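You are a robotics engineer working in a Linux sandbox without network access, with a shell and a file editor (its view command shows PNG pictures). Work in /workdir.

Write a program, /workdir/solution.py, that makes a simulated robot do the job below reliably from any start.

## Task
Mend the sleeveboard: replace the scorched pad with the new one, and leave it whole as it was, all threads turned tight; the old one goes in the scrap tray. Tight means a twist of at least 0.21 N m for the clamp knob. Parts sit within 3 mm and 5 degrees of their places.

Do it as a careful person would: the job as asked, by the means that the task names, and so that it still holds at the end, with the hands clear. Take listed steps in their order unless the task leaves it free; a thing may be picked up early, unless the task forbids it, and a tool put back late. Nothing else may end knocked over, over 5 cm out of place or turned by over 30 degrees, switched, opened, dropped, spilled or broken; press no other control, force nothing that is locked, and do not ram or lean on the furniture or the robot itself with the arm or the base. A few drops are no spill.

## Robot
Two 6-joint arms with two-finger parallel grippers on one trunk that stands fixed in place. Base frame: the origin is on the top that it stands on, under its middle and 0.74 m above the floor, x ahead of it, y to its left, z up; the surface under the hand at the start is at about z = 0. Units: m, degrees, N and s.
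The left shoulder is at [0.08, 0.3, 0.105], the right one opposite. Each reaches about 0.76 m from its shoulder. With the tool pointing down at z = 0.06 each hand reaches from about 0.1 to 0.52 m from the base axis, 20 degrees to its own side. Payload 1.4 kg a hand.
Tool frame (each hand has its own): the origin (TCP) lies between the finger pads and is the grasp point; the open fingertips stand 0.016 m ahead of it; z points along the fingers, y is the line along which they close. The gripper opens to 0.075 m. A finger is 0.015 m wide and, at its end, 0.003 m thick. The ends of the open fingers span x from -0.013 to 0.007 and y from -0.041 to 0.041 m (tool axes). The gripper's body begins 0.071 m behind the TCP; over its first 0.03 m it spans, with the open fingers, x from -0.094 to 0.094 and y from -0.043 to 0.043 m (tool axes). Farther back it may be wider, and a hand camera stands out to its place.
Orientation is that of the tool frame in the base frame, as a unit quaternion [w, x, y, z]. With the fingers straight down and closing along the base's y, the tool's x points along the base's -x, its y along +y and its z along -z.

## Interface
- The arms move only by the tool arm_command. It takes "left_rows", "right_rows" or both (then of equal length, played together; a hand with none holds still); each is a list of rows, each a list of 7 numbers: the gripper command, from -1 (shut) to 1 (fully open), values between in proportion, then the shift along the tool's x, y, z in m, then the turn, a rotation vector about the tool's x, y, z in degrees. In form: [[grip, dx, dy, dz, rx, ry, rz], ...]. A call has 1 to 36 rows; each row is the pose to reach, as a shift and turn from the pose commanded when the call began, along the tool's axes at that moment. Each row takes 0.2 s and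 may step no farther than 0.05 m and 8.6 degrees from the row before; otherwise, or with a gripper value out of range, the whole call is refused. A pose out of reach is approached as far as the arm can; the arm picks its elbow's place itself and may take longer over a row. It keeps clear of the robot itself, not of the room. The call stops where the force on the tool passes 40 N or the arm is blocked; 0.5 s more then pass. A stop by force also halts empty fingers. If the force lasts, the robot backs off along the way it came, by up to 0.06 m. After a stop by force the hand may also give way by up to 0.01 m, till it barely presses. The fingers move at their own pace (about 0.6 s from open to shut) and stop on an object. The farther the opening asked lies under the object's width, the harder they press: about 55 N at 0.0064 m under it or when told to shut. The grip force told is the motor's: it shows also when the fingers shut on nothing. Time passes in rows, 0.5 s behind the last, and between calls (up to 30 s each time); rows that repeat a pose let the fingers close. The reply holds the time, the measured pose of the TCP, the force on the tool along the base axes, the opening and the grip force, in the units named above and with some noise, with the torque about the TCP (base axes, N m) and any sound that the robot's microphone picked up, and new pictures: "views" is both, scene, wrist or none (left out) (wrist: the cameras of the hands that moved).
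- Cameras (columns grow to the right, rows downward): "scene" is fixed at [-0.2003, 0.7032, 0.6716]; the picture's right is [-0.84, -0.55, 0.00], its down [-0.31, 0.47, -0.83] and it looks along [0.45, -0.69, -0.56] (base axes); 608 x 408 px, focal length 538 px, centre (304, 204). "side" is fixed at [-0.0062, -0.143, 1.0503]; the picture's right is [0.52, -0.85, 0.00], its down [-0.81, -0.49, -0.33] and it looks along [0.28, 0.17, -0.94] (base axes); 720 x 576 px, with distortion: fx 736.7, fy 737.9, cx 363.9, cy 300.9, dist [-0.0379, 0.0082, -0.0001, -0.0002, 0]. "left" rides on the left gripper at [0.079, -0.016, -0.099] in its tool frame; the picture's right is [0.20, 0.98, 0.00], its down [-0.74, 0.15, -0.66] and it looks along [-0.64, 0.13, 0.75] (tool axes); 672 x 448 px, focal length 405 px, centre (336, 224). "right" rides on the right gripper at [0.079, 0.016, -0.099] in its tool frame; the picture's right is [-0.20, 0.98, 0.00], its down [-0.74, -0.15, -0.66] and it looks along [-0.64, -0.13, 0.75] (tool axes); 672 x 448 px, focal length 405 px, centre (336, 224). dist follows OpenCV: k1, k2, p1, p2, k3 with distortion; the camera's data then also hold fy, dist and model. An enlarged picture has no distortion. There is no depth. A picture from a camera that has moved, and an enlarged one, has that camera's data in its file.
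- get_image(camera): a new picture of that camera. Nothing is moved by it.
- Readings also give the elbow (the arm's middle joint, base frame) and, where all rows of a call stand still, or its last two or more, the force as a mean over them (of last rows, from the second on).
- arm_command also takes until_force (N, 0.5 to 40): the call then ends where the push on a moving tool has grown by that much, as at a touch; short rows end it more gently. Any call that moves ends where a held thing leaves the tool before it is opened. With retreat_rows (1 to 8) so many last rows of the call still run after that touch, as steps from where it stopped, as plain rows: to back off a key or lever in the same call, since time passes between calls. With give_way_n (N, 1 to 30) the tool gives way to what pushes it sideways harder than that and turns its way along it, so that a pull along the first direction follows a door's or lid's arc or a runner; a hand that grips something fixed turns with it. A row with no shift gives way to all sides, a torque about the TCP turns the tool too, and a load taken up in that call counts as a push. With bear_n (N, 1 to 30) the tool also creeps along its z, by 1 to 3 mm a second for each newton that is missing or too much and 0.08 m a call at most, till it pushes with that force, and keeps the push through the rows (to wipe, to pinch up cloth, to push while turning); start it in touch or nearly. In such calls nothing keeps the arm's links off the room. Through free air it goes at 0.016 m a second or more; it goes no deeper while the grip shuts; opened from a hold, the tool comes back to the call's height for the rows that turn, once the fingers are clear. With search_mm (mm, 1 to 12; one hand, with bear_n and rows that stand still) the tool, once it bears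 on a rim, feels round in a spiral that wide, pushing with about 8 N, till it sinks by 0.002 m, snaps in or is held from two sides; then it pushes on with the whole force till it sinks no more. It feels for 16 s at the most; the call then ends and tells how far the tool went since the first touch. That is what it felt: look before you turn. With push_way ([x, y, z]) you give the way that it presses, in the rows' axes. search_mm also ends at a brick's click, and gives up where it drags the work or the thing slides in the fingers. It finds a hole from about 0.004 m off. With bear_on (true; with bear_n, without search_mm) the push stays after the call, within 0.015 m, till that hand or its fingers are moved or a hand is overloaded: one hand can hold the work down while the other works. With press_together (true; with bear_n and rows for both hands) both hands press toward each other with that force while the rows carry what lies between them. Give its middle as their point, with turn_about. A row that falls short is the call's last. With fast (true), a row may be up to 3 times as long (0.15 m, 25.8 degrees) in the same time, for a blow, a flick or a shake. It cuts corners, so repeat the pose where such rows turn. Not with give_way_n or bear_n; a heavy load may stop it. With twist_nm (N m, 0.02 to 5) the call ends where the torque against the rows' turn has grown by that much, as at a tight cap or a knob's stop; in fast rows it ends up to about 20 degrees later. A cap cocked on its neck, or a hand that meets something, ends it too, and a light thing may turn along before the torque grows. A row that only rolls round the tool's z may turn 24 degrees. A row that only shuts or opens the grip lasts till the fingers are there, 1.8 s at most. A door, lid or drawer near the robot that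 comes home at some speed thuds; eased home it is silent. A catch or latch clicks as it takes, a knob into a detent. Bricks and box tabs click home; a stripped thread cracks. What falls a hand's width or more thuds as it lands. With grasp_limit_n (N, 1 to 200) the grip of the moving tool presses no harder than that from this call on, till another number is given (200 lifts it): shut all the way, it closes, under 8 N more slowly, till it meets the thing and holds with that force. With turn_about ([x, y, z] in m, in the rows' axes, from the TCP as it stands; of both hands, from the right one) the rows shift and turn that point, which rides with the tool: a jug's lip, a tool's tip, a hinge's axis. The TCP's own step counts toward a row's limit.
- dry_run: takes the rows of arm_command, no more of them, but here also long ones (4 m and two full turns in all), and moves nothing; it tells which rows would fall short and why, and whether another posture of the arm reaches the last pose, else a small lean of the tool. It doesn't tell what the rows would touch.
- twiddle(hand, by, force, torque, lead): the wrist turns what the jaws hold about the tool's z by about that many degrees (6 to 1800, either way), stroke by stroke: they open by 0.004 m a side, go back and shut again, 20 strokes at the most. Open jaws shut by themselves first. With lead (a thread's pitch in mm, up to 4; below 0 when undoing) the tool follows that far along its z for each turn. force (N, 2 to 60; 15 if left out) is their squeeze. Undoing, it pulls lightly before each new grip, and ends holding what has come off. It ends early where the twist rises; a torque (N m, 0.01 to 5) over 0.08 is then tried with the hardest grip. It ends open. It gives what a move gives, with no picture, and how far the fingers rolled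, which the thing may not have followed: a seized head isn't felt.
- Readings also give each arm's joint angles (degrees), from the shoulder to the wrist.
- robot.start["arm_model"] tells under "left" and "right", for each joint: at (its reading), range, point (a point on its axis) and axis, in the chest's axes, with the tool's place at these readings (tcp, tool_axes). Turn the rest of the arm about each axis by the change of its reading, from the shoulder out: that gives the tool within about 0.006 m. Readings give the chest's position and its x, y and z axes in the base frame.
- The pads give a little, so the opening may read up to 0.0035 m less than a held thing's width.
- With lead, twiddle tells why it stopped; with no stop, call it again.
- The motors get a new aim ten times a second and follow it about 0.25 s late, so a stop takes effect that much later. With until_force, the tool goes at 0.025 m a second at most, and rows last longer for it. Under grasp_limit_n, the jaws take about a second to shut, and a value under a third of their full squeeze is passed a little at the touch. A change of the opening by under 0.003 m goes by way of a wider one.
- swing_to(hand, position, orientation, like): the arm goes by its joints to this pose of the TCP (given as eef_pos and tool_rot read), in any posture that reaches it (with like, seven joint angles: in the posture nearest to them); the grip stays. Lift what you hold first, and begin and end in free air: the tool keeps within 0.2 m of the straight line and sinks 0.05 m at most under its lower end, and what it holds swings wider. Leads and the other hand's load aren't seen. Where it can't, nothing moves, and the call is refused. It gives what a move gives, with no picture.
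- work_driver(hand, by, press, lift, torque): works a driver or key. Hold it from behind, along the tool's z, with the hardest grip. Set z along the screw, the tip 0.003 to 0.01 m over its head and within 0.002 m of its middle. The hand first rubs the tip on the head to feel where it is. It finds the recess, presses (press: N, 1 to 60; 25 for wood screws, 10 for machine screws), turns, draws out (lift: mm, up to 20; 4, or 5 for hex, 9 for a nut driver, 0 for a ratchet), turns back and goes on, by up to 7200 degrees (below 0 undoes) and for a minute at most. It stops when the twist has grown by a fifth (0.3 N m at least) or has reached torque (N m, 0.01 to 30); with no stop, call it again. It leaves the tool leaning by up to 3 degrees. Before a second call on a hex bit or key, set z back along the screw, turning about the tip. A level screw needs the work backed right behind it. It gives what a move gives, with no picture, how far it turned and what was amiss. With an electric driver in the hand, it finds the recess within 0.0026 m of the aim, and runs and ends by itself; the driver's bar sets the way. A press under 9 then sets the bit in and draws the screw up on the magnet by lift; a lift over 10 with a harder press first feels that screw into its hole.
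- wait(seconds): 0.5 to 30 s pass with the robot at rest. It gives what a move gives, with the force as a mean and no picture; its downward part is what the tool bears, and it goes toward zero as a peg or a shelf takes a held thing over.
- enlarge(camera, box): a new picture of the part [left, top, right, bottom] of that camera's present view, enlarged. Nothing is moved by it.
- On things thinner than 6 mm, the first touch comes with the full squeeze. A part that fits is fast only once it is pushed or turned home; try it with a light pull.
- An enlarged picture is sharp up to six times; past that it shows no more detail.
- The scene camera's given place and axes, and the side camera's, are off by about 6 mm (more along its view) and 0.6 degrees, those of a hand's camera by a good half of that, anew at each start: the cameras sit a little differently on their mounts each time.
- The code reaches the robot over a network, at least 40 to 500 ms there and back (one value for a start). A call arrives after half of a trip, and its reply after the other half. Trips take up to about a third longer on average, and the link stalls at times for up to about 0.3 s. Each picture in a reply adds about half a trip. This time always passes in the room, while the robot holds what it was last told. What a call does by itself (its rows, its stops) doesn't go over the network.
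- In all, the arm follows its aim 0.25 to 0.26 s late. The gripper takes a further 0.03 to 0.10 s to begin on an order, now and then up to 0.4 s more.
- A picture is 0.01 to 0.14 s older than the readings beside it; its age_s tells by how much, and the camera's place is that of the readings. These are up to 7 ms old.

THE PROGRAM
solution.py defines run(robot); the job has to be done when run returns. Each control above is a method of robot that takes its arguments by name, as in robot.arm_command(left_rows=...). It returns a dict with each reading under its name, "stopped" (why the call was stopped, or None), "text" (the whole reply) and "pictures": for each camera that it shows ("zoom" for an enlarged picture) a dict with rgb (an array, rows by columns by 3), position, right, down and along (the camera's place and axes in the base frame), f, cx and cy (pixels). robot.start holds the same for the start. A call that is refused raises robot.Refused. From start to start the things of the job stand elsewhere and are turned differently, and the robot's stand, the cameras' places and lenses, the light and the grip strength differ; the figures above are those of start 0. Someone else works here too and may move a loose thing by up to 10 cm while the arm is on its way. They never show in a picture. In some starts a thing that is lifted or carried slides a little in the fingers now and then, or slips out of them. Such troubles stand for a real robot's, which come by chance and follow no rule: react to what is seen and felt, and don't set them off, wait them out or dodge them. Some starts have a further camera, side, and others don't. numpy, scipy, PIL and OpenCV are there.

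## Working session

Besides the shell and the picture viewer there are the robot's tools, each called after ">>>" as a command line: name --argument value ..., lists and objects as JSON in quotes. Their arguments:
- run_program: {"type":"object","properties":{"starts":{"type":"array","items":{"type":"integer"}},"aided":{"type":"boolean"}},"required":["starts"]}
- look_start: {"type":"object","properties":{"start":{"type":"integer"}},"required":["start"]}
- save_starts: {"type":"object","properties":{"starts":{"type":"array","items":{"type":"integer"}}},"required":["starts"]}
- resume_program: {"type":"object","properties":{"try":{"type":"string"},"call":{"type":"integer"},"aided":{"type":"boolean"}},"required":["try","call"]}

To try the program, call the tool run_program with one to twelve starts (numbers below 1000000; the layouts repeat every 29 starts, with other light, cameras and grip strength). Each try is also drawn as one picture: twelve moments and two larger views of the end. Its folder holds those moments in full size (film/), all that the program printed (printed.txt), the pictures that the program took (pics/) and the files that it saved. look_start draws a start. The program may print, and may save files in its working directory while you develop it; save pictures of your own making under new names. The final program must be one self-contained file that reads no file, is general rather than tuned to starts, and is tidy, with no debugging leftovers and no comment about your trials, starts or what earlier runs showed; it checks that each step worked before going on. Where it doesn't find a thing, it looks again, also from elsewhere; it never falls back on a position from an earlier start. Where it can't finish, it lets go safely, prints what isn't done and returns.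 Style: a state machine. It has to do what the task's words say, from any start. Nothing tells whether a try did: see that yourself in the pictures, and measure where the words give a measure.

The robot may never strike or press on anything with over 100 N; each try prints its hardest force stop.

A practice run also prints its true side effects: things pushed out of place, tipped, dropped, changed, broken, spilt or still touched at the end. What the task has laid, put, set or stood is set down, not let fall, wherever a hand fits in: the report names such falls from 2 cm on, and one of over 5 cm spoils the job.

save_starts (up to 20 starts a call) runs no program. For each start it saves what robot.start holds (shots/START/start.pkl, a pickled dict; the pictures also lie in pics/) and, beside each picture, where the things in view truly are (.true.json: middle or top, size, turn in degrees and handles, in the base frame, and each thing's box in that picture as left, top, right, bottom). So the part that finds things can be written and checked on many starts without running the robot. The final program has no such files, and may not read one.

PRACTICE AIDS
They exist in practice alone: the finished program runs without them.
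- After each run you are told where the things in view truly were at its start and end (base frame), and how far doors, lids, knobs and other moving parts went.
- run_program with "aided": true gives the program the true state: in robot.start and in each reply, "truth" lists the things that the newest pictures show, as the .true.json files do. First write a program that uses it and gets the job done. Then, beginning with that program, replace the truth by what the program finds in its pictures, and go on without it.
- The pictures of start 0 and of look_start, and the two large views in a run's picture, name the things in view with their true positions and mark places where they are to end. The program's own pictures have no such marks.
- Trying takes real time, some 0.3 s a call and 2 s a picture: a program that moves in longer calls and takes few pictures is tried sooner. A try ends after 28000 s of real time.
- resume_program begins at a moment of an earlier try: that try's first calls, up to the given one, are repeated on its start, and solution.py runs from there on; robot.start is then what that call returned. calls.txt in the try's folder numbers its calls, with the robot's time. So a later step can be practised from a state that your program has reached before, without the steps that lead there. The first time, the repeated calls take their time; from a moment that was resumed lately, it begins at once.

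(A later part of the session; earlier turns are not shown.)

```bash
cd /workdir; cat src/70_plan.py; cat show.sh sol_drop.py sol_dev.py build.sh
```

```text
# ---------------------------------------------------------------- planning

HAND = np.array([(x, y, -0.071) for x in np.linspace(-0.094, 0.094, 7) for y in (-0.043, 0, 0.043)]
                + [(x, y, -0.04) for x in (-0.055, -0.025, 0.005) for y in (-0.05, 0.05)]
                + [(0.115, -0.04, -0.085), (0.115, 0, -0.085), (0.115, 0.04, -0.085), (0.115, 0, -0.135)]
                + [(x, y, -0.2) for x, y in disc(-0.044, 0.075, 6)])
TIPS = np.array([(-0.009, 0, 0.016), (0.007, 0, 0.016), (-0.034, 0.003, -0.016), (0.006, 0.006, -0.016)])
WIDTH = {"plate": 0.044, **dict.fromkeys(PADS, 0.056), **dict.fromkeys(KNOBS, 0.031)}
LIFT = {"plate": 0.034, **dict.fromkeys(PADS, 0.049), **dict.fromkeys(KNOBS, 0.027)}
STRAIGHT_LIFT = {**LIFT, **dict.fromkeys(KNOBS, 0.010)}
FOCUS = {"frame": (0.08, 0, 0.08), **dict.fromkeys(PADS, (-0.03, 0, 0.016))}
MAST = np.maximum(0.11 * (np.linalg.norm(GRID, axis=2) < 0.055), (np.abs(GRID[..., 1]) < 0.035) * (0.16 - 2 * GRID[..., 0]) * (GRID[..., 0] < 0.03))
REST = 35
DROOP = 9 * DEG
KNOB_YAWS = np.arange(0, 360, 5) * DEG
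DRAGS = np.vstack([rot(np.outer(np.arange(0, 360, 20) * DEG, Z)) @ X * length for length in (0.045, 0.07, 0.11)])
HEMMED_IN = 16


def tips(opening):
    return np.vstack([(TIPS + Y * opening / 2) * (1, side, 1) for side in (-1, 1)])


def leaning(x, y, z, heading, lean, roll=0.0):
    """The tool pointing down, leaned towards a heading and rolled about itself."""
    return flat(x, y, z, heading) @ pose(turn=rot(np.multiply.outer(-lean, Y))) @ flat(yaw=roll) @ DOWN


def grasps_of(name):
    """The ways to hold a thing across its width, as tool poses in its frame, and what speaks against each."""
    spots = np.arange(-0.09, 0.02, 0.015) if name in PADS else [-0.002 * (name in KNOBS)]
    headings, leans = ([0], np.arange(0, 21, 4)) if name in KNOBS else ([0, 180], np.arange(-24, 25, 4))
    x, heading, lean = (a.ravel() for a in np.meshgrid(spots, np.array(headings) * DEG, leans * DEG))
    grasps = leaning(x, 0, 0, heading, lean) @ flat(z=-0.009)
    grasps[:, 2, 3] += 0.0025 - carry(grasps, TIPS)[..., 2].min(1)
    return grasps, (lean / (20 * DEG)) ** 2 + ((x + 0.015) / 0.06) ** 2


def presses_of(name):
    """The ways to set the shut fingertips on top of a thing, as tool poses in its frame, and what speaks against each."""
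    top = np.vstack(SHAPES[name].corners)[:, 2].max()
    sides, turns = np.array([-0.25, 0, 0.25]) * WIDTH[name], np.arange(0, 360, 30) * DEG
    y, heading, lean, roll = (a.ravel() for a in np.meshgrid(sides, turns, np.array([8, 20, 32]) * DEG, turns))
    presses = leaning(outline_of(name)[:, 0].mean(), y, top, heading, lean, roll) @ flat(z=-0.016)
    return presses, (lean / (20 * DEG)) ** 2 + (y / 0.012) ** 2


def squared(name, grasp):
    """A grasp as the shut fingers leave it: centred on the thing and square to its sides."""
    if name in KNOBS:
        grasp = flat(yaw=-yaw_of(grasp @ DOWN)) @ grasp
    way = np.sign(grasp[1, 1])
    return leaning(grasp[0, 3], 0, grasp[2, 3], np.arccos(way), np.arctan2(grasp[0, 2] * way, -grasp[2, 2]))


def drooped(grasps):
    """Grasps of a pad as they are once its nose has sunk in the fingers."""
    return pose(grasps[:, :3, 3], rot(Y * DROOP) @ grasps[:, :3, :3])


def above(arm, tool, lift):
    """A tool pose lifted straight up; where the wrist can't bend that far, it leans outward as little as it must."""
    axis = unit(np.cross(tool[:3, 3] - arm.chain.foot, Z))
    tools = pose(tool[:3, 3] + lift * Z, rot(np.outer(np.arange(0, 30), axis) * DEG) @ tool[:3, :3])
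    return tools[np.argmax(arm.room(arm.joints(tools), LEVEL_JOINTS) > 1.5 * DEG)]


def lookout(arm, outward, roll=0.0):
    """A pose high over the table, at an angle round the arm's foot."""
    heading = arm.outward * outward * DEG
    x, y, _ = arm.chain.foot + rot(Z * heading) @ X * 0.22
    return above(arm, leaning(x, y, 0, heading, 6 * DEG, roll * DEG), 0.187)


def snagged(arm, tools):
    """What speaks against tool poses that lie over or under those where this hand was held up before."""
    marks = lambda T: carry(T, [(0, 0, 0), (0.08, 0, -0.1)])[..., :2]
    return sum(3 * np.exp(-np.sum((marks(tools) - marks(snag)) ** 2, (-1, -2)) / 0.05 ** 2) for snag in arm.snags)


def off_segment(points, a, b):
    along = np.clip(np.sum((points - a) * (b - a), -1) / np.sum((b - a) ** 2, -1), 0, 1)
    return np.linalg.norm(points - a - along[..., None] * (b - a), axis=-1)


def alike(name, T):
    """All poses that are as good as this one."""
    return T @ flat(yaw=KNOB_YAWS if name in KNOBS else np.zeros(1))


def outline_of(name):
    edges = SHAPES[name].edges
    foot = edges[edges[:, 2] == 0, :3]
    return foot[::max(1, len(foot) // (8 if name in KNOBS else 12 if name == "plate" else 28))]


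class Planner:
    """Chooses grasps, places, viewpoints and paths on a map of the heights of all that stands on the table."""

    def __init__(self, world, eyes):
        self.world, self.eyes, self.random = world, eyes, np.random.default_rng(0)
        self.origins = {}
        self.parked = {arm.side: self.drawn([(arm_shape(other, other.joints(lookout(other, REST))), np.eye(4))])
                       for arm, other in itertools.permutations(world.arms.values())}

    def drawn(self, shapes):
        heights = np.zeros(GRID.shape[:2], np.float32)
        for corners in sorted((carry(T, c) for shape, T in shapes for c in shape.corners), key=lambda c: c[:, 2].max()):
            cv2.fillConvexPoly(heights, cv2.convexHull(cells(corners).astype(np.int32)), float(corners[:, 2].max()))
        return heights

    def footprint(self, names, margin):
        covered = self.drawn([(SHAPES[name], self.world.place(name)) for name in names]) > 0
        return grow(covered.astype(np.uint8), margin / CELL) > 0

    def note_vacated(self, name):
        """The table is bare where a thing is being lifted from it, and the thing could go back there."""
        vacated = self.footprint([name], 0.025)
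        self.eyes.bare[vacated] = self.eyes.seen[vacated] = 0.5
        self.origins[name] = flat(*self.world.place(name)[:2, 3], 0, yaw_of(self.world.place(name)))

    def heights(self, arm=None, without=(), margin=0.010):
        """Known things stand at their heights. What was not seen bare is taken to be cluttered, and higher at the back."""
        world, eyes, x = self.world, self.eyes, GRID[..., 0]
        things = {name: (SHAPES[name], world.place(name)) for name in world.things() if world.parents[name] not in world.arms}
        bare = (eyes.seen > 0.08) & (eyes.bare > 0.55 * eyes.seen) | self.footprint(things, 0.025)
        bare = (bare & ~self.footprint(world.children(LOST), 0.1)).astype(np.uint8)
        cluttered = 1 - grow(1 - grow(1 - grow(bare, 1), 4), 3)
        clutter = np.clip(0.06 + 1.8 * (x - 0.47), 0.06 if "frame" in things else 0.135, 0.3)
        shapes = [thing for name, thing in things.items() if name not in without]
        for other in world.arms.values() if arm else ():
            if other is not arm:
                shapes += [(arm_shape(other, other.angles), np.eye(4))]
                shapes += [(SHAPES[name], world.place(name)) for name in world.children(other.side)]
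        heights = np.maximum(self.drawn(shapes), cluttered * clutter)
        return grow(np.maximum(heights, MAST).astype(np.float32), margin / CELL)

    @staticmethod
    def on_map(image, points):
        at = np.clip(cells(points), 0, np.array(image.shape[::-1]) - 1)
        return image[at[..., 1], at[..., 0]]

    def clearance(self, arm, angles, heights, points):
        """How far the arm, with these points of the tool frame, stays above the map, off the robot and off its own axis."""
        bones, tool = arm.bones(angles), arm.tool_at(angles)
        points, hand = carry(tool, points), carry(tool, np.vstack([HAND, tips(WIDTH["plate"])]))
        shoulder, upper = bones[..., :1, :], bones[..., 1:2, :] - bones[..., :1, :]
        gaps = [off_segment(points, shoulder - 0.3 * upper, shoulder + upper) - 0.036, off_segment(hand, *MAST_ENDS) - 0.045,
                np.linalg.norm((bones[..., 3:, :] - arm.chain.foot)[..., :2], axis=-1) - 0.085]
        gaps += [np.linalg.norm(hand - other.chain.foot - 0.02 * Z, axis=-1) - 0.12 for other in self.world.arms.values()]
        points = np.concatenate([points, shoulder + upper * np.linspace(0.3, 1, 4)[:, None] - 0.045 * Z], -2)
        return np.concatenate([*gaps, points[..., 2] - self.on_map(heights, points)], -1).min(-1)

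    def carried(self, arm):
        """Points on the hand and on what it holds."""
        points = [HAND, tips(arm.opening)]
        return np.vstack(points + [carry(self.world.local(name), outline_of(name)) for name in self.world.children(arm.side)])

    def postures(self, arm, n, around, scatter):
        """Random joint angles within reach that put the hand above the things, round about a place."""
        uniform = lambda low, high: self.random.uniform(low, high, n)
        out = around[..., :2] + self.random.normal(size=(n, 2)) * scatter - arm.chain.foot[:2]
        x, y = (arm.chain.foot[:2] + unit(out) * np.clip(np.linalg.norm(out, axis=1), 0.17, uniform(0.3, 0.44))[:, None]).T
        heading, lean, roll = np.arctan2(out[:, 1], out[:, 0]), uniform(0, 32) * DEG, uniform(-112, 112) * DEG
        angles = arm.joints(leaning(x, y, uniform(0.09, 0.25), heading, lean, roll))
        return angles[arm.room(angles) > 4 * DEG]

    def route(self, arm, goal):
        """Joint angles from here to the goal, by way of two postures that keep the hand and its load clear."""
        start, heights, points = arm.angles, self.heights(arm), self.carried(arm)
        clear = lambda angles: self.clearance(arm, angles, heights, points)
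        weights = np.array([1, 1, 1, 0.6, 0.6, 0.7 if arm.held in PADS else 0.25])
        share = np.linspace(0, 1, int(np.clip(np.abs((goal - start) * weights).max() / (5 * DEG), 8, 24)))[1:, None]

        def rate(vias):
            ends = np.stack(np.broadcast_arrays(start, vias[:, 0], vias[:, 1], goal), 1)
            legs = np.diff(ends, axis=1)
            gaps = clear(ends[:, :3, None] + legs[:, :, None] * share)
            lengths = np.linalg.norm(legs * weights, axis=2)
            near = (np.maximum(0, 0.03 - gaps) / 0.01) ** 3
            return lengths.sum(1) + (near.mean(2) * (lengths + 0.05)).sum(1) + 0.1 * near.max((1, 2)), gaps.min((1, 2))

        best = np.linspace(start, goal, 4)[None, 1:3]
        enough = min(0.022, clear(start) - 0.001, clear(goal) - 0.001)
        if rate(best)[1][0] < enough or min(clear(start), clear(goal)) < 0.022 and arm.off(arm.tool_at(goal)) > 0.07:
            places = arm.tool_at(np.linspace(start, goal, 600))[:, :3, 3]
            pool = self.postures(arm, 600, places, 0.06)
            pairs = self.random.integers(len(pool), size=(150, 2))
            vias = np.concatenate([best, pool[np.sort(pairs, axis=1)]])
            vias[1:, :, 5] = start[5] + (goal[5] - start[5]) * np.sort(self.random.uniform(size=(150, 2)), axis=1)
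            for scatter in np.array([12, 8, 5, 3, 0]) * DEG:
                vias = vias[arm.room(vias).min(1) > min(3 * DEG, arm.room(best).min()) - 1e-9]
                top = vias[np.argsort(rate(vias)[0])[:6]]
                vias = np.concatenate([top, np.repeat(top, 16, 0) + self.random.normal(size=(16 * len(top), 2, 6)) * scatter])
            best = top[:1]
            if rate(best)[1][0] < min(0.004, enough - 0.004):
                raise Snag(arm, arm.tool_at(goal), "has no clear way")
        ends = [start, *best[0], goal]
        path = []
        for a, b in zip(ends, ends[1:]):
            tools = arm.tool_at(np.linspace(a, b, 9))
            sweep = np.linalg.norm(np.diff(carry(tools, points), axis=0), axis=2).sum(0).max()
            path.append(np.linspace(a, b, int(sweep / (0.025 if arm.held else 0.04)) + 2)[1:])
        return np.vstack(path)

    def vantage(self, arm, name, roll=None, tools=None):
        """The tool pose, of these or of any, from which the hand's camera learns most about a thing; or None."""
        world, camera, picture = self.world, arm.side + " camera", self.eyes.lenses[arm.side]
        focus = carry(world.place(name), FOCUS.get(name, (0, 0, 0.01)))
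        angles = self.postures(arm, 4000, focus, 0.08) if tools is None else arm.joints(tools)
        seen = carry(inv(arm.tool_at(angles) @ world.local(camera)), focus[None])[:, 0]
        keep = (seen[:, 2] > 0.12) & (np.abs(seen[:, :2] / seen[:, 2:] + (0, 0.12)) < (0.55, 0.33)).all(1) | (tools is not None)
        keep &= (arm.room(angles) > 3 * DEG) & (self.clearance(arm, angles, self.heights(arm), self.carried(arm)) > 0.012)
        angles, seen = angles[keep], seen[keep]
        effort = np.linalg.norm(angles - arm.angles, axis=1) * 0.3 if roll is None else np.abs(angles[:, 5] - roll) * 3
        effort += snagged(arm, arm.tool_at(angles))
        names, shape = self.eyes.group(name)
        riding = [(fingers_shape(arm.opening), inv(world.local(camera)))]
        riding += [(SHAPES[held], riding[0][1] @ world.local(held)) for held in world.children(arm.side)]
        standing = [other for other in world.things() if other not in names and world.parents[other] != arm.side]
        best = (-np.inf, None)
        for k in np.argsort(effort + 5 * seen[:, 2] + self.random.uniform(size=len(seen)))[:20]:
            tool = arm.tool_at(angles[k])
            back = inv(tool @ world.local(camera))
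            others = riding + [(SHAPES[other], back @ world.place(other)) for other in standing]
            edges = Edges(picture, shape, back @ world.place(name), others)
            if edges.n >= 25:
                information = edges.rate.T @ edges.rate * min(1, 60 / edges.n)
                gain = np.linalg.slogdet(np.eye(6) + information @ spread(2, 1))[1] / 2 + np.log(edges.n)
                best = max(best, (gain - effort[k], tool), key=lambda pair: pair[0])
        return best[1]

    def handling(self, arm, name, poses, grasps):
        """What speaks against taking a thing from each pose, or bringing it there, with each grasp; inf rules it out."""
        tools = poses[:, None] @ grasps
        low, high = (arm.joints(shifted(tools, Z * z)) for z in (0, STRAIGHT_LIFT[name]))
        room = np.minimum(arm.room(low), arm.room(high))
        reach = np.linalg.norm((tools[..., :3, 3] - arm.chain.foot)[..., :2], axis=-1)
        ok = (room > 2 * DEG) & (reach > 0.11)
        cost = np.maximum(0, 2 - room / (3.5 * DEG)) ** 2 + (np.maximum(0, reach - 0.33) / 0.12) ** 2 + snagged(arm, tools)
        beneath = [name, "tray"] + (["frame", *self.world.children("frame")] if poses[0, 2, 3] > 0.05 else [])
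        parked = grow(self.parked[arm.side], 0.03 / CELL)
        narrow, wide = (self.clearance(arm, low[ok], np.maximum(self.heights(None, [name], margin), parked), HAND) for margin in (0.005, 0.01))
        ends = carry(tools[ok], tips(WIDTH[name] + 0.016))
        blocked = (ends[..., 2] < self.on_map(self.heights(None, beneath, 0.005), ends)).mean(-1)
        cost[ok] += np.where(narrow > -0.005, (np.clip(0.02 - wide, 0, 0.04) / 0.012) ** 2, np.inf) + 8 * blocked
        return np.where(ok, cost, np.inf)

    def onto(self, name, poses, costs=0.0):
        """A goal: it gives, for an arm and its grasps, the cost of each and the pose that the thing is to get."""
        def goal(arm, grasps):
            if not len(poses):
                return np.full(len(grasps), np.inf), grasps
            cost = self.handling(arm, name, poses, grasps) + np.reshape(costs, (-1, 1))
            return cost.min(0), poses[cost.argmin(0)]
        return goal

    def strokes(self, arm, name, seat, grasps):
        """For each grasp of a knob on its seat: a cost, and the lowest and highest yaw of the longest stroke."""
        plans = []
        for costs in self.handling(arm, name, alike(name, seat), grasps).T:
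            ok, run, best = np.tile(costs < 6, 2), 0, (0, 0)
            for k, good in enumerate(ok):
                run = (run + 1) * good
                best = max(best, (run - 1, k))
            sweep, high = np.array(best) * 5 * DEG
            plans.append((np.median(costs[ok[:len(costs)]]) + 12 / sweep if sweep > 40 * DEG else np.inf, high - sweep, high))
        return np.array(plans).T

    def onto_stud(self, name, seat):
        def goal(arm, grasps):
            cost, _, high = self.strokes(arm, name, seat, grasps)
            return cost, seat @ flat(yaw=high)
        return goal

    def gaps(self, name, poses):
        """How far each point of a thing's outline, in each of these poses, is from all that is not bare table."""
        taken = self.heights(None, [name], 0) > 0
        taken |= (self.eyes.seen < 0.08) & ~self.footprint([name] * (self.world.parents[name] is None), 0.025)
        for arm in self.world.arms.values():
            taken |= np.linalg.norm(GRID - arm.chain.foot[:2], axis=2) < 0.09
        return self.on_map(cv2.distanceTransform((~taken).astype(np.uint8), cv2.DIST_L2, 5) * CELL, carry(poses, outline_of(name)))

    def spots(self, name):
        """Poses in which a thing lies free on the bare table, and what speaks against each."""
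        x, y, yaw = self.random.uniform((0.06, -0.55, -np.pi), (0.48, 0.55, np.pi), (12000, 3)).T
        poses = np.concatenate([self.origins.get(name, np.eye(4))[None], flat(x, y, 0, yaw)])
        gap = self.gaps(name, poses).min(1)
        keep = np.flatnonzero(gap > 0.015)[:900]
        return poses[keep], (np.maximum(0, 0.06 - gap[keep]) / 0.025) ** 2

    def onto_table(self, name):
        poses, costs = self.spots(name)
        return self.onto(name, poses, costs + 4 * np.linalg.norm(poses[:, :2, 3] - self.world.place(name)[:2, 3], axis=1))

    def taking(self, name, poses):
        """What speaks against the best way to take a thing from each pose."""
        grasps, against = grasps_of(name)
        grasps = (alike(name, np.eye(4))[:, None] @ grasps).reshape(-1, 4, 4)
        costs = [self.handling(arm, name, poses, grasps) + np.resize(against, len(grasps)) for arm in self.world.arms.values()]
        return np.min(costs, (0, 2))

    def drag(self, name, balks):
        """The arm, press and shift that draw a thing clear if it is hemmed in or has balked at being taken; else None."""
        T = self.world.place(name)
        if T[2, 3] > 0.04 or self.taking(name, T[None])[0] + 8 * balks < HEMMED_IN:
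            return None
        ends = flat(*(T[:2, 3] + DRAGS[:, :2]).T, 0, yaw_of(T))
        crowded = sum((self.gaps(name, shifted(ends, -share * DRAGS)) < 0.005).mean(1) for share in (0, 0.25, 0.5))
        after = self.taking(name, ends) + 20 * crowded + 20 * np.linalg.norm(DRAGS, axis=1)
        order, (presses, against), arms = np.argsort(after)[:8], presses_of(name), list(self.world.arms.values())
        costs = np.array([self.handling(arm, name, shifted(T, np.vstack([0 * X, DRAGS[order]])), presses) for arm in arms])
        costs = costs[:, :1] + costs[:, 1:] + against + after[order, None]
        a, d, k = np.unravel_index(costs.argmin(), costs.shape)
        return (arms[a], presses[k], DRAGS[order[d]]) if np.isfinite(costs.min()) else None

    def transfer(self, name, goal):
        """The arm and grasp that bring a thing to its goal; and, where one can't, a place to put it down between."""
        grasps, against = grasps_of(name)
        here, arms = alike(name, self.world.place(name)), list(self.world.arms.values())
        taking = np.array([self.handling(arm, name, here, grasps) + against for arm in arms])
        ending = np.array([goal(arm, grasps)[0] for arm in arms])
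        if name in PADS:
            ending = ending + np.clip([goal(arm, drooped(grasps))[0] for arm in arms] - np.minimum(ending, 99), 0, 3)
        total, spot = taking.min(1) + ending, None
        least = (taking.min() + (ending + against).min()) + 2.5
        if total.min() > least:
            poses, costs = self.spots(name)
            if len(poses):
                between = np.array([self.handling(arm, name, poses, grasps) for arm in arms])
                onward = (between + (ending + against)[:, None]).min((0, 2)) + 0.3 * costs
                relay = taking.min(1)[:, None] + between + onward[:, None] + 2.5
                if relay.min() < total.min():
                    best = np.unravel_index(relay.argmin(), relay.shape)[1]
                    total, spot = relay[:, best], poses[best]
        if not np.isfinite(total.min()):
            raise Trouble(f"no hand can bring the {name} to its place")
        a, k = np.unravel_index(total.argmin(), total.shape)
        return arms[a], inv(here[0]) @ here[taking[a, :, k].argmin()] @ grasps[k], spot
show () 
{ 
    grep -v '^$' $1/printed.txt | awk -v a=$2 -v b=$3 '{ if (match($0,/^\[[0-9]+/)) c=substr($0,2,RLENGTH-1)+0; if (c>=a && c<=b) print }' | sed 's/ cpu [0-9.]*$//; s/  */ /g' | cut -c1-${4:-170}
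}
ctx () 
{ 
    grep -v '^$' runs/$1/printed.txt | grep -v -E 'jaws|STATE choose' | grep -m1 -B$3 -A$4 "$2" | sed 's/ cpu [0-9.]*$//; s/  */ /g' | cut -c1-${5:-150}
}
import sys; sys.path.insert(0,'/workdir')
import devtail,lib,random,os
def run(robot):
    devtail.DROP.update(p=.6,left=3,span=(.03,.16),parts=('plate','old pad','new pad'),rng=random.Random(os.getcwd()))
    try: devtail.go(robot)
    except Exception:
        import traceback;devtail.log(traceback.format_exc()[-700:])
    print('\n'*3000)
import sys; sys.path.insert(0,'/workdir')
import devtail
def run(robot):
    try: devtail.go(robot)
    except Exception:
        import traceback;devtail.log(traceback.format_exc()[-700:])
    print('\n'*3000)
#!/bin/bash
cd /workdir; cat src/[0-8]*.py > lib.py
```

```bash
cd /workdir; cat src/50_arm.py src/85_knobs.py; cat devtail.py
```

```text
# ---------------------------------------------------------------- moving an arm

OPEN = 0.075
DOWN = pose(turn=np.diag([-1.0, 1.0, -1.0]))
BACKLASH = np.array([0.17, 0, 0, 0, 0, 0]) * DEG
FRICTION = np.array([0.25, 0.48, 0.45, 0.36, 0.26, 0.33]) * DEG


class Trouble(Exception):
    """A step did not give what it should."""


class Snag(Trouble):
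    """A hand did not get to a pose, which later plans avoid."""

    def __init__(self, arm, tool, what):
        super().__init__(f"the {arm.side} hand {what}")
        arm.snags.append(tool)


class Arm:
    """Moves one arm through true joint angles, making up for the joints' offsets, friction and backlash."""

    def __init__(self, robot, world, side):
        self.robot, self.world, self.side = robot, world, side
        self.outward = 1 if side == "left" else -1
        self.chain = Chain(robot.start["arm_model"][side], np.array(robot.start["chest position"]))
        self.q = self.aim = self.chain.joints(self.reading(robot.start))
        self.slack, self.sag, self.friction = np.zeros(6), np.zeros(6), FRICTION
        self.grip, self.snags = 1.0, []
        world.add_arm(self)
        self.note(robot.start)

    def reading(self, reply):
        turn = Rotation.from_quat(np.roll(reply[self.side + "_tool_rot"], -1))
        return pose(reply[self.side + "_eef_pos"], turn.as_matrix())

    def note(self, reply, passed=()):
        """Takes in a reply's readings; passed are the motor angles on the way there."""
        q = self.chain.joints(self.reading(reply))
        for step in np.diff([self.q, *passed, q], axis=0):
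            self.slack = np.clip(self.slack - step, -BACKLASH, BACKLASH)
        self.world.drift(self.side, np.abs(q - self.q).max())
        self.q, self.opening = q, reply[self.side + "_opening"]
        self.force, self.torque = (np.array(reply[f"{self.side}_wrist_{key}"]) for key in ("force", "torque"))

    @property
    def error(self):
        return self.world.joint_error(self.side, self.world.x)

    @property
    def angles(self):
        return self.q + self.slack + self.error

    @property
    def tool(self):
        return self.world.place(self.side)

    @property
    def held(self):
        return next(iter(self.world.children(self.side)), None)

    @property
    def stand(self):
        return self.world.stand(self.side, self.world.x)

    def joints(self, T):
        return self.chain.joints(inv(self.stand) @ T)

    def tool_at(self, angles):
        return self.stand @ self.chain.tool(angles)

    def bones(self, angles):
        return carry(self.stand, self.chain.bones(angles))

    def room(self, angles, joints=slice(None)):
        """The least room of these joints. Their ranges hold both for their true angles and for their readings."""
        return np.minimum(self.chain.room(angles), self.chain.room(angles - self.error))[..., joints].min(-1)

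    def easy_lag(self, share=1.0):
        """The motors' lag behind their aim, without what goes into a push."""
        return self.sag + share * np.clip(self.aim - self.q - self.sag, -self.friction, self.friction)

    def play(self, path, free=True, **options):
        """Plays rows of true joint angles and tells whether they ran to their end.

        In free air the joints' sag and friction are learned anew. In touch they are kept, so that the push stays known.
        """
        for start in range(0, len(path), 35):
            part = path[start:start + 35]
            way, ways, last = np.zeros(6), [], self.angles
            for angles in part:
                moves = np.abs(angles - last) > 0.05 * DEG
                way, last = np.where(moves, np.sign(angles - last), way), np.where(moves, angles, last)
                ways.append(way)
            ways = np.array(ways)
            motors = part - self.error + np.where(ways, ways * BACKLASH, -self.slack)
            idle = self.aim - self.q if free else self.easy_lag()
            aims = motors + np.where(ways, self.sag + ways * self.friction, idle)
            aims = np.clip(aims, self.chain.limits[0] + 0.3 * DEG, self.chain.limits[1] - 0.3 * DEG)
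            if not self.send(np.vstack([aims, aims[-1]]), motors[:-1], **options):
                return False
            if free:
                miss = np.clip(self.aim - self.q - self.sag - way * self.friction, -0.8 * DEG, 0.8 * DEG) * np.abs(way)
                self.sag = self.sag + 0.6 * miss
                self.friction = np.clip(self.friction + 0.06 * way * miss, FRICTION / 2, FRICTION * 2)
        return True

    def send(self, aims, passed=(), **options):
        """Sends motor angles as rows, with more rows in between where a step would be too long."""
        longest = np.array([0.045, 8 * DEG]) * (3 if options.get("fast") else 1)
        ends = np.vstack([self.aim, aims])
        poses = self.chain.tool(ends)
        steps = np.linalg.norm(untwist(inv(poses[:-1]) @ poses[1:]).reshape(-1, 2, 3), axis=2)
        counts = (steps / longest).max(1).astype(int) + 1
        aims = np.vstack([np.linspace(a, b, n + 1)[1:] for a, b, n in zip(ends, ends[1:], counts)])
        for start in range(0, len(aims), 36):
            part = aims[start:start + 36]
            rows = untwist(inv(self.chain.tool(self.aim)) @ self.chain.tool(part)) / [1, 1, 1, DEG, DEG, DEG]
            rows = np.c_[np.full(len(rows), self.grip), rows].round(6)
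            reply = self.robot.arm_command(**{self.side + "_rows": rows.tolist()}, **options)
            self.stopped = reply["stopped"] or ("out of reach" in reply["text"] and "out of reach")
            self.note(reply, passed if not self.stopped and start + 36 >= len(aims) else ())
            self.aim = self.q if reply["stopped"] else self.q + self.sag if self.stopped else part[-1]
            if self.stopped:
                return False
        return True

    def pause(self):
        self.note(self.robot.wait(seconds=0.5))

    def ease(self):
        """Takes back the push with which the hand bears on something."""
        self.send((self.q + self.easy_lag(0.5))[None])

    def jaws(self, opening, limit=200):
        self.grip = float(np.clip(2 * opening / OPEN - 1, -1, 1))
        self.send(self.aim[None], grasp_limit_n=limit)

    def off(self, T):
        """How far the hand is from a pose; a turn counts by its effect a hand's width away."""
        miss = untwist(inv(self.tool) @ T)
        return np.linalg.norm(miss * [1, 1, 1, 0.06, 0.06, 0.06])

    def straight(self, T, step=0.012, free=True, **options):
        start = self.tool
        turn = untwist(inv(start) @ T)[3:]
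        n = int(max(np.linalg.norm(T[:3, 3] - start[:3, 3]) / step, np.linalg.norm(turn) / (6 * DEG), 1)) + 1
        share = np.linspace(0, 1, n + 1)[1:, None]
        poses = pose(start[:3, 3] + share * (T[:3, 3] - start[:3, 3]), start[:3, :3] @ rot(share * turn))
        return self.play(self.joints(poses), free, **options)

    def reach(self, T, within=0.0015, step=0.012):
        """Goes straight to a pose in free air and corrects until it is there."""
        if self.room(self.joints(T)) < -0.5 * DEG and within < 0.004:
            raise Snag(self, T, "does not reach that far")
        for attempt in range(6):
            if self.off(T) < within:
                return
            if attempt > 2 and self.off(T) > 0.008:
                break
            if not self.straight(T, step) and self.stopped != "out of reach":
                raise Snag(self, T, self.stopped)
        if self.off(T) > 3 * within + 0.003:
            raise Snag(self, T, "does not get to its place")


# ---------------------------------------------------------------- turning a knob

FREE_RISE = STUD_TOP - PLATE_TOP
NEAR_SEAT = 0.0025
PULL = 0.003
TURN_GRIP, TWIST_GRIP = 30, 45
SEATING_TWIST, TIGHT_TWIST = 0.25, 0.5
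TURNED = spread(np.array([0.1, 0.1, 0.5]), np.array([0.05, 0.05, 0.01]))


class Winder:
    """Turns a knob on its stud, stroke by stroke between two yaws. Rise is the knob's height over its seat."""

    def __init__(self, hands, arm, name, grasp):
        self.hands, self.world, self.arm, self.name, self.grasp = hands, hands.world, arm, name, grasp
        cost, self.low, self.high = hands.plan.strokes(arm, name, self.world.place("frame") @ SEATS[name], grasp[None])[:, 0]
        if not np.isfinite(cost):
            raise Trouble(f"the {arm.side} hand has no room to turn the {name}")
        self.rise = 0.0

    def tool(self, yaw, rise):
        return self.world.place("frame") @ SEATS[self.name] @ flat(z=rise, yaw=yaw) @ self.grasp

    def yaw(self):
        yaw, middle = yaw_of(inv(self.world.place("frame")) @ self.arm.tool @ inv(self.grasp)), (self.low + self.high) / 2
        return middle + wrap(yaw - middle)

    def swing(self, to, step, pitch=0.0, push=0.0, **options):
        """Carries the hand round the stud; tells whether it went unhindered. Where the arm can't follow, strokes shrink."""
        arm, start = self.arm, self.yaw()
        yaws = np.linspace(start, to, int(abs(to - start) / step) + 2)[1:]
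        rise = lambda yaw: np.clip(self.rise + (yaw - start) / (2 * np.pi) * pitch, 0, FREE_RISE)
        done = arm.play(arm.joints(self.tool(yaws, rise(yaws) - push)), not pitch, fast=bool(step > 8 * DEG), **options)
        self.rise = rise(self.yaw())
        if not done and arm.stopped == "out of reach":
            self.low, self.high = (self.low, self.yaw() - 5 * DEG) if to > start else (self.yaw() + 5 * DEG, self.high)
            if self.high - self.low < 30 * DEG:
                raise Trouble(f"the {arm.side} hand has no room to turn the {self.name}")
            return True
        return done

    def turn(self, to, push=0.0):
        """Turns the knob along its thread; tells whether it got there, or whether the twist rose before."""
        step = (7 if self.rise > NEAR_SEAT else 4.5) * DEG
        return self.swing(to, step, PITCH, push, twist_nm=SEATING_TWIST)

    def twist_by_steps(self, to):
        """Turns on in small steps with a firm grip and gives the twist after each, while the fingers stay on the knob."""
        arm, way = self.arm, np.sign(to - self.yaw())
        arm.jaws(0, TWIST_GRIP)
        for yaw in np.arange(self.yaw(), to, way * 2 * DEG)[1:]:
            moved = arm.play(arm.joints(self.tool(np.array([yaw, yaw]), self.rise)), free=False)
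            if not moved or np.linalg.norm((arm.tool - self.tool(self.yaw(), self.rise))[:2, 3]) > 0.005:
                return
            yield -way * arm.torque[2]

    def shut(self):
        self.arm.jaws(0, TURN_GRIP)
        if not self.hands.holds(self.arm, self.name):
            raise Trouble(f"the fingers did not close on the {self.name}")

    def on_stud(self):
        self.world.put(self.name, "frame", SEATS[self.name] @ flat(z=self.rise), TURNED)

    def open(self):
        self.arm.ease()
        self.arm.jaws(WIDTH[self.name] + 0.016)
        self.on_stud()

    def measure(self):
        """Looks at the board, and at how high the knob stands."""
        self.hands.sight(self.arm, self.name, "frame")
        self.rise = max(0.0, self.world.local(self.name)[2, 3] - PLATE_TOP)

    def begin(self, yaw):
        """Puts the open fingers round the knob."""
        self.rise = self.world.local(self.name)[2, 3] - PLATE_TOP
        self.on_stud()
        self.hands.hover(self.arm, self.name, flat(yaw=yaw) @ self.grasp)
        self.hands.descend(self.arm, self.name, flat(yaw=yaw) @ self.grasp)
        self.measure()

    def regrip(self, yaw):
        """Opens the fingers and takes them back for the next stroke."""
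        self.open()
        if not self.swing(yaw, 20 * DEG):
            raise Snag(self.arm, self.arm.tool, self.arm.stopped)
        self.measure()
        self.arm.reach(self.tool(self.yaw(), self.rise), 0.0012)

    def comes_off(self):
        """Pulls at the knob with a few newtons, and keeps hold of it if it follows."""
        arm, start = self.arm, self.arm.tool
        arm.straight(above(arm, start, 0.0065), 0.002, free=False)
        if arm.tool[2, 3] - start[2, 3] < 0.002:
            arm.straight(start, 0.003, free=False)
            return False
        self.world.put(self.name, arm.side, inv(self.grasp), in_hand(inv(self.grasp), GRIPPED))
        arm.jaws(0)
        return True

    def loosen(self):
        """Breaks a tight knob loose."""
        twists = []
        for twist_now in self.twist_by_steps(self.high):
            twists.append(twist_now)
            if len(twists) > 4 and max(twists[-2:]) < SEATING_TWIST:
                return

    def undo(self):
        """Turns the knob off its stud and lifts it. At the thread's upper end it comes away only under a pull."""
        self.begin(self.low)
        for _ in range(int(4000 * DEG / (self.high - self.low))):
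            self.shut()
            if not self.turn(self.high, -PULL * (self.rise > NEAR_SEAT)) and self.rise < NEAR_SEAT:
                self.loosen()
            if self.rise > FREE_RISE - NEAR_SEAT and self.comes_off():
                self.hands.rise(self.arm, 0.016)
                self.hands.check_hold(self.arm, "frame")
                return
            self.regrip(self.low)
        raise Trouble(f"the {self.name} does not come off")

    def start_thread(self):
        """Sets the held knob on its stud and turns it till a light pull shows that the thread has taken."""
        hands, arm = self.hands, self.arm
        for peck in PECKS[:6] / 2:
            tool = lambda rise: shifted(self.tool(self.high, rise), (*peck, 0))
            hands.go(arm, above(arm, tool(0), LIFT[self.name]), 0.002)
            for gap in (0.009, 0.003):
                hands.aim(arm)
                self.grasp = inv(self.world.local(self.name))
                arm.reach(tool(FREE_RISE + gap), 0.0005, step=0.003)
            if hands.lower(arm, tool(FREE_RISE - PUSH)) > PUSH + 0.003:
                raise Trouble(f"something is in the way under the {self.name}")
            self.rise = FREE_RISE - 0.0006
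            self.on_stud()
            arm.jaws(0, TURN_GRIP)
            self.turn(self.low, push=0.002)
            if not self.comes_off():
                self.open()
                hands.rise(arm, 0.02)
                return self.measure()
        raise Trouble(f"the thread of the {self.name} does not take")

    def twist_up(self):
        """Tells whether the twist goes on rising up to its mark, which allows for the joints' friction."""
        twists = [0.0]
        for twist_now in self.twist_by_steps(self.low):
            twists.append(twist_now)
            if min(twists[-2:]) > TIGHT_TWIST:
                return True
            if len(twists) > 12 and max(twists[-3:]) < 0.6 * SEATING_TWIST:
                break
        return False

    def screw_down(self):
        """One stroke down the thread; tells whether the knob is tight at its end."""
        for _ in range(3):
            if self.yaw() < self.low + 10 * DEG or self.turn(self.low):
                break
            if self.twist_up():
                return True
        return False

    def tighten(self):
        """Runs the knob down till the twist rises, and turns it tight."""
        self.begin(self.high)
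        for _ in range(int(4000 * DEG / (self.high - self.low))):
            self.shut()
            if self.screw_down():
                self.open()
                self.hands.rise(self.arm, LIFT[self.name])
                return self.measure()
            self.regrip(self.high)
        raise Trouble(f"the {self.name} does not get tight")
# dev instrumentation: logging against truth, pickling for resume
import pickle,time,os,json,sys
import lib
from lib import *
tilt_of=lambda T:np.arccos(np.clip(T[2,2],-1,1))
REAL=None;TRUTH={};CALLS=[0];CLOCK=[0.];LAST=[None];T0=time.time()
class Proxy:
    def __getstate__(s): return {}
    @property
    def start(s): return REAL.start
    @property
    def Refused(s): return REAL.Refused
    def __getattr__(s,k):
        if k.startswith('__'): raise AttributeError(k)
        def call(**kw):
            CALLS[0]+=1;r=getattr(REAL,k)(**kw);CLOCK[0]=r.get('clock',CLOCK[0]);LAST[0]=r
            if r.get('truth'):
                got={}
                for t in r['truth']:
                    if 'centre' in t and not any(u['centre']==t['centre'] for u in got.get(t['name'],[])): got.setdefault(t['name'],[]).append(t)
                TRUTH.clear();TRUTH.update(got)
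            if k=='arm_command':
                tx=r['text']
                if r['stopped'] or any(w in tx for w in('reach','short','sound','Sound','heard','thud','click','crack','left the','leaves')): log('   !!',' | '.join(l for l in tx.split('\n') if any(w in l for w in('stopped','reach','short','ound','heard','thud','click','crack','left the','leaves')))[:260])
            return r
        return call
def log(*a): print('[%d %.0fs]'%(CALLS[0],CLOCK[0]),*a,flush=True)
TN={'frame':('sleeveboard frame',(0,0,.06)),'old pad':('scorched pad',(-.0975,0,.008)),'new pad':('new pad',(-.0975,0,.008)),'plate':('clamp plate',(0,0,.006)),'tray':('scrap tray',(0,0,.0125)),KNOBS[0]:('clamp knob',(0,0,.009)),KNOBS[1]:('clamp knob',(0,0,.009))}
def err(W,n):
    tn,off=TN[n]
    if tn not in TRUTH: return ''
    T=W.place(n);p=carry(T,off);t=min(TRUTH[tn],key=lambda t:np.linalg.norm(p-t['centre']))
    d=(p-t['centre'])*1e3;dy=wrap(yaw_of(T)-t.get('yaw',0)*DEG)/DEG
    if n in('plate','tray'): dy=(dy+90)%180-90
    return 'err %.1f %.1f %.1f yaw %.1f tilt %.1f/%s'%(*d,0 if n in KNOBS else dy,tilt_of(T)/DEG,t.get('tilt'))
FITS=[];OBS=[]
_fit=lib.fit_shape
def fit_shape2(*a,**k):
    f=_fit(*a,**k);f.shape=a[1];f.others=a[4] if len(a)>4 else ();FITS.append(f);return f
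lib.fit_shape=fit_shape2
_track=Eyes.track
def track(s,view,name,*aa):
    FITS.clear();W=s.world;b=inv(W.place(view.camera))@W.place(name);t=time.process_time();r=_track(s,view,name,*aa);d=untwist(inv(b)@inv(W.place(view.camera))@W.place(name))
    if r is not None: log('  track',view.camera[:-7],name,r,' '.join('%.2f/%d~%.0f'%(f.share,f.n,f.strain) for f in (FITS[:2]+([max(FITS[2:],key=lambda f:f.share)] if FITS[2:] else []))),'moved %.1fmm %.1fdeg'%(np.linalg.norm(d[:3])*1e3,np.linalg.norm(d[3:])/DEG),err(W,name),'%.1fs'%(time.process_time()-t))
    if r and view.camera[:-7] in W.arms:
        A=W.arms[view.camera[:-7]];f=max(FITS,key=lambda f:f.share);OBS.append(dict(call=CALLS[0],side=A.side,name=name,q=A.q,slack=A.slack,T=f.T,info=f.information,pull=f.pull,share=f.share,n=f.n,truth=dict(TRUTH),parent=W.parents[name],mount=W.local(view.camera),held=A.held));pickle.dump((OBS,{k:a.chain for k,a in W.arms.items()}),open('obs.pkl','wb'))
    if r is not None and (r is False or max(f.share for f in FITS)<(.5 if name in KNOBS else .7)):
        import vt;os.makedirs('dbg',exist_ok=True);cv2.imwrite('dbg/%04d_%s_%s.jpg'%(CALLS[0],view.camera[:-7],name.replace(' ','')),vt.draw(view.picture,FITS[:1],tag=name))
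    return r
Eyes.track=track
def wrapm(cls,m,fmt=None):
    f=getattr(cls,m)
    def g(s,*a,**k):
        t=time.process_time();r=f(s,*a,**k)
        log(' ',m,*[x if isinstance(x,str) else x.side for x in a if isinstance(x,(str,Arm))],fmt(s,a,r) if fmt else '','cpu %.1f'%(time.process_time()-t));return r
    setattr(cls,m,g)
wrapm(Eyes,'find',lambda s,a,r:'%s %s'%(r,err(s.world,a[1]) if r else ''))
wrapm(Hands,'travel',lambda s,a,r:'to %s off %.1f'%((a[1][:3,3]*1e3).round(),a[0].off(a[1])*1e3))
wrapm(Hands,'lower',lambda s,a,r:'left %.1f side %s F %s'%(r*1e3,((a[0].tool[:2,3]-a[1][:2,3])*1e3).round(1),a[0].force))
wrapm(Arm,'jaws',lambda s,a,r:'%s %.1f'%(s.side,s.opening*1e3))
wrapm(Planner,'transfer',lambda s,a,r:'%s x %.0f lean %.0f %s'%(r[0].side,r[1][0,3]*1e3,np.arccos(min(1,-r[1][2,2]))/DEG,'RELAY' if r[2] is not None else ''))
wrapm(Winder,'swing',lambda s,a,r:'%s yaw %.0f (%.0f..%.0f) rise %.2f off %s F %s T %s'%(r,s.yaw()/DEG,s.low/DEG,s.high/DEG,s.rise*1e3,(untwist(inv(s.tool(s.yaw(),s.rise))@s.arm.tool)[:3]*1e3).round(1),s.arm.force,s.arm.torque))
wrapm(Winder,'measure',lambda s,a,r:'rise %.2f true %s'%(s.rise*1e3,[t['centre'][2] for t in TRUTH.get('clamp knob',[])]))
wrapm(World,'doubt_between',lambda s,a,r:'%.1f'%(r*1e3))
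wrapm(Hands,'note_support',lambda s,a,r:str(s.world.parents[a[0]]))
wrapm(Winder,'twist_up',lambda s,a,r:'%s yaw %.0f T %s'%(r,s.yaw()/DEG,TW[-9:]))
TW=[]
wrapm(Winder,'comes_off',lambda s,a,r:'%s F %s'%(r,s.arm.force))
SENDS=[];_send=Arm.send
def send(s,aims,passed=(),**o):
    a0,q0=s.aim.copy(),s.q.copy();r=_send(s,aims,passed,**o);TW.append(round(float(s.torque[2]),2));SENDS.append(dict(call=CALLS[0],side=s.side,aim0=a0,q0=q0,aims=np.array(aims),q=s.q,aim=s.aim,o=o,held=s.held,F=s.force,T=s.torque,ok=r,caller=[f.name for f in __import__('traceback').extract_stack()[-7:-1]]));return r
Arm.send=send
def dump_map(J,tag):
    E=J.hands.eyes;h=J.plan.heights();im=np.dstack([E.bare/np.maximum(E.seen,1e-3)*(E.seen>.08),np.clip(h/.14,0,1),E.seen])*255
    os.makedirs('dbg',exist_ok=True);cv2.imwrite('dbg/map_%s.png'%tag,cv2.resize(np.ascontiguousarray(im.transpose(1,0,2)[::-1,::-1]).astype(np.uint8),None,fx=2,fy=2,interpolation=0))
_step=Job.step
STOP=[None]
def step(s,state):
    nm=getattr(state,'__name__',None) or state.func.__name__+' '+str([getattr(a,'held',a) for a in state.args])
    log('STATE',nm,'wall %.0f'%(time.time()-T0));os.makedirs('st',exist_ok=True)
    pickle.dump((s,state),open('st/%d.pkl'%CALLS[0],'wb'))
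    if STOP[0] and STOP[0](nm): dump_map(s,'end');return None
    return _step(s,state)
Job.step=step
def begin(robot,resume=None,stop=None):
    global REAL;REAL=robot;STOP[0]=stop
    if resume:
        J,state=pickle.load(open(resume,'rb'));CALLS[0]=int(os.path.basename(resume)[:-4]);return J,state
    J=Job(Proxy());return J,J.rise
def go(robot,resume=None,stop=None):
    J,state=begin(robot,resume,stop)
    try:
        while state: state=J.step(state)
    finally:
        pickle.dump(SENDS,open('sends.pkl','wb'));dump_map(J,'end');log('END wall %.0f'%(time.time()-T0),[(a.error/DEG).round(1) for a in J.hands.arms])
    return J
# ---- injected drops (dev only)
import random as _r
DROP=dict(span=(.02,.25),p=0.,left=0,armed={},rng=_r.Random(0),parts=None)
def arm_drop(arm,name):
    DROP['armed'].pop(arm.side,None)
    if DROP['left']>0 and (DROP['parts'] is None or name in DROP['parts']) and DROP['rng'].random()<DROP['p']: DROP['armed'][arm.side]=DROP['rng'].uniform(*DROP['span'])
_to=Hands.take_over
def take_over(s,arm,name): _to(s,arm,name);arm_drop(arm,name)
Hands.take_over=take_over
_co=Winder.comes_off
def comes_off(s):
    r=_co(s)
    if r and __import__('traceback').extract_stack()[-2].name=='undo': arm_drop(s.arm,s.name)
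    return r
Winder.comes_off=comes_off
_play=Arm.play
def play(s,path,free=True,**o):
    d=DROP['armed'].get(s.side)
    if d is None or not s.held or s.grip>-.99: return _play(s,path,free,**o)
    run=np.cumsum(np.linalg.norm(np.diff(s.tool_at(np.vstack([s.angles,path]))[:,:3,3],axis=0),axis=1))
    if run[-1]<d: DROP['armed'][s.side]=d-run[-1];return _play(s,path,free,**o)
    del DROP['armed'][s.side];DROP['left']-=1;name=s.held
    _play(s,path[:np.searchsorted(run,d)+1],free,**o);at=s.world.place(name)[:3,3]
    s.jaws(WIDTH[name]+.008);s.pause();s.jaws(0);s.pause();got={}
    for cam in ('scene','side',s.side):
        try: s.robot.get_image(camera=cam);got.update(TRUTH)
        except Exception: pass
    log('DROPPED',name,'from',(at*1e3).round(),'->',[(np.round(np.array(t['centre'])*1e3).tolist(),t.get('tilt')) for t in got.get(TN[name][0],[])])
    s.stopped='stopped: the held thing left the tool';return False
Arm.play=play
wrapm(Hands,'askew',lambda s,a,r:'%s %s'%(r,((carry(s.world.local(a[0]),outline_of(a[0]).mean(0))-carry(SEATS[a[0]],outline_of(a[0]).mean(0)))*1e3).round(1)))
wrapm(Hands,'drag',lambda s,a,r:'shift %s lean %.0f'%((a[3]*1e3).round(),np.arccos(-a[2][2,2])/DEG))
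```

```bash
cd /workdir; . ./show.sh; ls runs/030_start315 runs/030_start315/st | head -60; ctx 030_start315 'Trouble' 30 40 190
```

```text
runs/030_start315:
calls.txt
dbg
film
film.png
obs.pkl
pics
printed.txt
sends.pkl
solution.py
st

runs/030_start315/st:
0.pkl
11.pkl
1104.pkl
171.pkl
190.pkl
276.pkl
295.pkl
312.pkl
313.pkl
318.pkl
454.pkl
458.pkl
59.pkl
6.pkl
611.pkl
615.pkl
69.pkl
782.pkl
786.pkl
80.pkl
950.pkl
954.pkl
[254 643s] comes_off False F [3.2 2.2 2.3]
[257 648s] swing True yaw 350 (350..595) rise 4.88 off [-0.3 0.1 0.3] F [ 1.9 0. -0.1] T [0.07 0. 0.06]
[259 650s] track right frame True 0.70/138~1 0.69/139~1 0.66/113~2 moved 1.1mm 0.2deg err -7.6 -7.6 -0.3 yaw -0.8 tilt 0.1/0 2.1s
[259 650s] track right second knob True 0.72/59~0 moved 0.1mm 0.0deg err -10.6 -8.6 -0.6 yaw 0.0 tilt 0.1/0 0.0s
[259 650s] measure rise 4.81 true [0.009, 0.127]
[262 662s] swing True yaw 594 (350..595) rise 5.65 off [-0.9 0.4 0.1] F [ 1.8 3.4 -1. ] T [ 0. 0.09 -0.05]
[264 665s] comes_off False F [ 2.2 -0.4 2.2]
[267 671s] swing True yaw 350 (350..595) rise 5.65 off [ 0.1 -0.7 0.8] F [-0.7 -0.4 -1.5] T [ 0. -0.07 0.07]
[269 672s] track right frame True 0.72/135~2 0.73/135~1 0.71/109~3 moved 0.7mm 0.1deg err -7.6 -7.6 -0.3 yaw -0.8 tilt 0.1/0 2.6s
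[269 672s] track right second knob True 0.70/60~0 moved 0.1mm 0.0deg err -10.6 -8.6 -0.8 yaw 0.0 tilt 0.1/0 0.0s
[269 672s] measure rise 5.61 true [0.009, 0.128]
[271 684s] swing True yaw 594 (350..595) rise 6.45 off [-0.6 -1.2 -2.5] F [1.2 1.7 1.2] T [ 0.05 0.01 -0.03]
[273 687s] comes_off True F [-2.7 -0.7 -2.2]
[276 690s] track right frame True 0.79/462~7 0.80/461~4 0.80/461~13 moved 1.5mm 0.3deg err -8.6 -7.8 -0.3 yaw -0.8 tilt 0.1/0 6.3s
[276 690s] track right second knob True 0.81/36~5 0.83/36~3 moved 2.1mm 1.5deg err -11.9 -7.1 -1.9 yaw 0.0 tilt 1.9/1 0.1s
[276 690s] STATE put_aside ['second knob'] wall 1031
[280 711s] travel right to [ 260. -326. 47.] off 0.5
[282 712s] track right second knob True 0.98/35~1 0.98/35~0 moved 0.2mm 0.0deg err -11.6 -9.7 -1.9 yaw 0.0 tilt 0.1/1 0.1s
[290 724s] lower right left 4.2 side [0.4 0.2] F [0.5 0.6 5.8]
[295 729s] track right second knob True 0.90/56~2 0.89/57~2 moved 1.5mm 0.2deg err -11.5 -9.3 -0.2 yaw 0.0 tilt 0.0/0 0.2s
[295 729s] note_support second knob None
[295 729s] STATE remove_part ['plate'] wall 1079
[295 729s] transfer plate right x 1 lean 4 
[298 736s] travel right to [ 229. -148. 154.] off 0.9
[300 737s] track right frame True 0.79/257~7 0.81/256~5 0.81/256~14 moved 1.3mm 0.2deg err -8.5 -8.1 -0.2 yaw -0.8 tilt 0.1/0 3.1s
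[300 737s] track right plate True 0.82/148~7 moved 0.6mm 0.3deg err -10.4 -8.6 0.0 yaw -0.7 tilt 0.2/0 0.1s
[306 748s] lower right left 0.9 side [-0.4 0.1] F [ 1.1 -0.2 1.5]
[312 756s] track right plate True 0.76/138~2 0.77/138~1 moved 0.3mm 0.5deg err -10.3 -8.4 0.1 yaw -1.1 tilt 0.3/0 0.2s
[312 756s] STATE put_aside ['plate'] wall 1106
[313 759s] !! stopped in row 10 (right hand): the held thing left the tool; the commanded pose is now the measured one
Trouble: the right hand stopped in row 10 (right hand): the held thing left the tool; the commanded pose is now the measured one.
[313 759s] STATE recover wall 1111
[318 765s] STATE search ['plate'] wall 1115
[320 765s] track scene plate True 0.79/86~11 0.79/87~7 moved 22.5mm 3.6deg err -105.5 -50.4 13.0 yaw -69.6 tilt 0.0/0 0.2s
[320 765s] find plate True err -105.5 -50.4 13.0 yaw -69.6 tilt 0.0/0
[321 776s] travel right to [ 242. -278. 109.] off 2.1
[325 777s] find plate False 
[326 788s] travel right to [ 267. -375. 187.] off 1.1
[330 790s] track right plate False 0.29/109~6 0.36/111~4 moved 0.0mm 0.0deg err -76.3 -60.9 13.0 yaw -66.0 tilt 0.0/0 0.3s
[330 790s] track scene plate True 0.99/58~18 0.77/84~4 moved 29.8mm 2.3deg err -103.4 -51.0 13.0 yaw -68.3 tilt 0.0/0 0.2s
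[330 790s] find plate True err -103.4 -51.0 13.0 yaw -68.3 tilt 0.0/0
[331 805s] travel right to [ 227. -213. 121.] off 1.0
[335 806s] find plate False 
[336 818s] travel right to [ 267. -225. 187.] off 1.9
[340 820s] track right plate False 0.38/71~16 0.56/83~1 moved 0.0mm 0.0deg err -71.3 -15.9 13.0 yaw 19.0 tilt 0.0/0 0.3s
[340 820s] track scene plate True 0.85/41~4 0.85/41~2 moved 10.4mm 4.4deg err -81.5 -15.7 13.0 yaw 23.3 tilt 0.0/0 0.2s
[340 820s] find plate True err -81.5 -15.7 13.0 yaw 23.3 tilt 0.0/0
[341 836s] travel right to [ 333. -150. 107.] off 4.3
[345 837s] track right plate True 0.58/115~19 0.58/114~12 moved 26.3mm 7.5deg err 13.3 -11.6 4.2 yaw 6.4 tilt 0.0/0 0.3s
[345 837s] track scene plate True 0.57/72~31 0.59/74~2 moved 5.9mm 0.1deg err 8.7 -12.2 3.5 yaw 6.5 tilt 0.0/0 0.1s
[345 837s] find plate True err 8.7 -12.2 3.5 yaw 6.5 tilt 0.0/0
[346 848s] travel right to [ 344. -190. 121.] off 1.2
[348 850s] track right plate False 0.34/129~4 0.50/136~19 moved 0.0mm 0.0deg err 8.7 -12.2 3.5 yaw 6.5 tilt 0.0/0 0.2s
[349 856s] travel right to [ 267. -225. 187.] off 2.8
[353 858s] find plate False 
[354 872s] travel right to [ 240. -426. 187.] off 2.0
[355 876s] travel left to [135. 93. 187.] off 1.6
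[359 878s] find plate False 
[360 894s] travel left to [240. 426. 187.] off 3.9
[361 897s] travel right to [ 240. -174. 187.] off 4.8
[365 899s] find plate False 
[366 914s] travel right to [ 280. -300. 187.] off 4.6
[370 915s] find plate False 
[371 927s] travel right to [135. -93. 187.] off 4.6
[375 929s] find plate False 
[377 944s] travel right to [ 267. -375. 187.] off 2.6
[381 946s] track side plate False 0.53/50~37 0.59/52~23 moved 0.0mm 0.0deg err -73.8 114.1 85.0 yaw -21.0 tilt 0.0/0 0.2s
[381 946s] track scene plate True 0.72/97~0 0.72/97~0 moved 2.0mm 0.5deg err -74.2 112.2 85.0 yaw -21.5 tilt 0.0/0 0.1s
[381 946s] find plate True err -74.2 112.2 85.0 yaw -21.5 tilt 0.0/0
[382 959s] travel right to [274. -8. 146.] off 2.9
[386 960s] find plate False 
```

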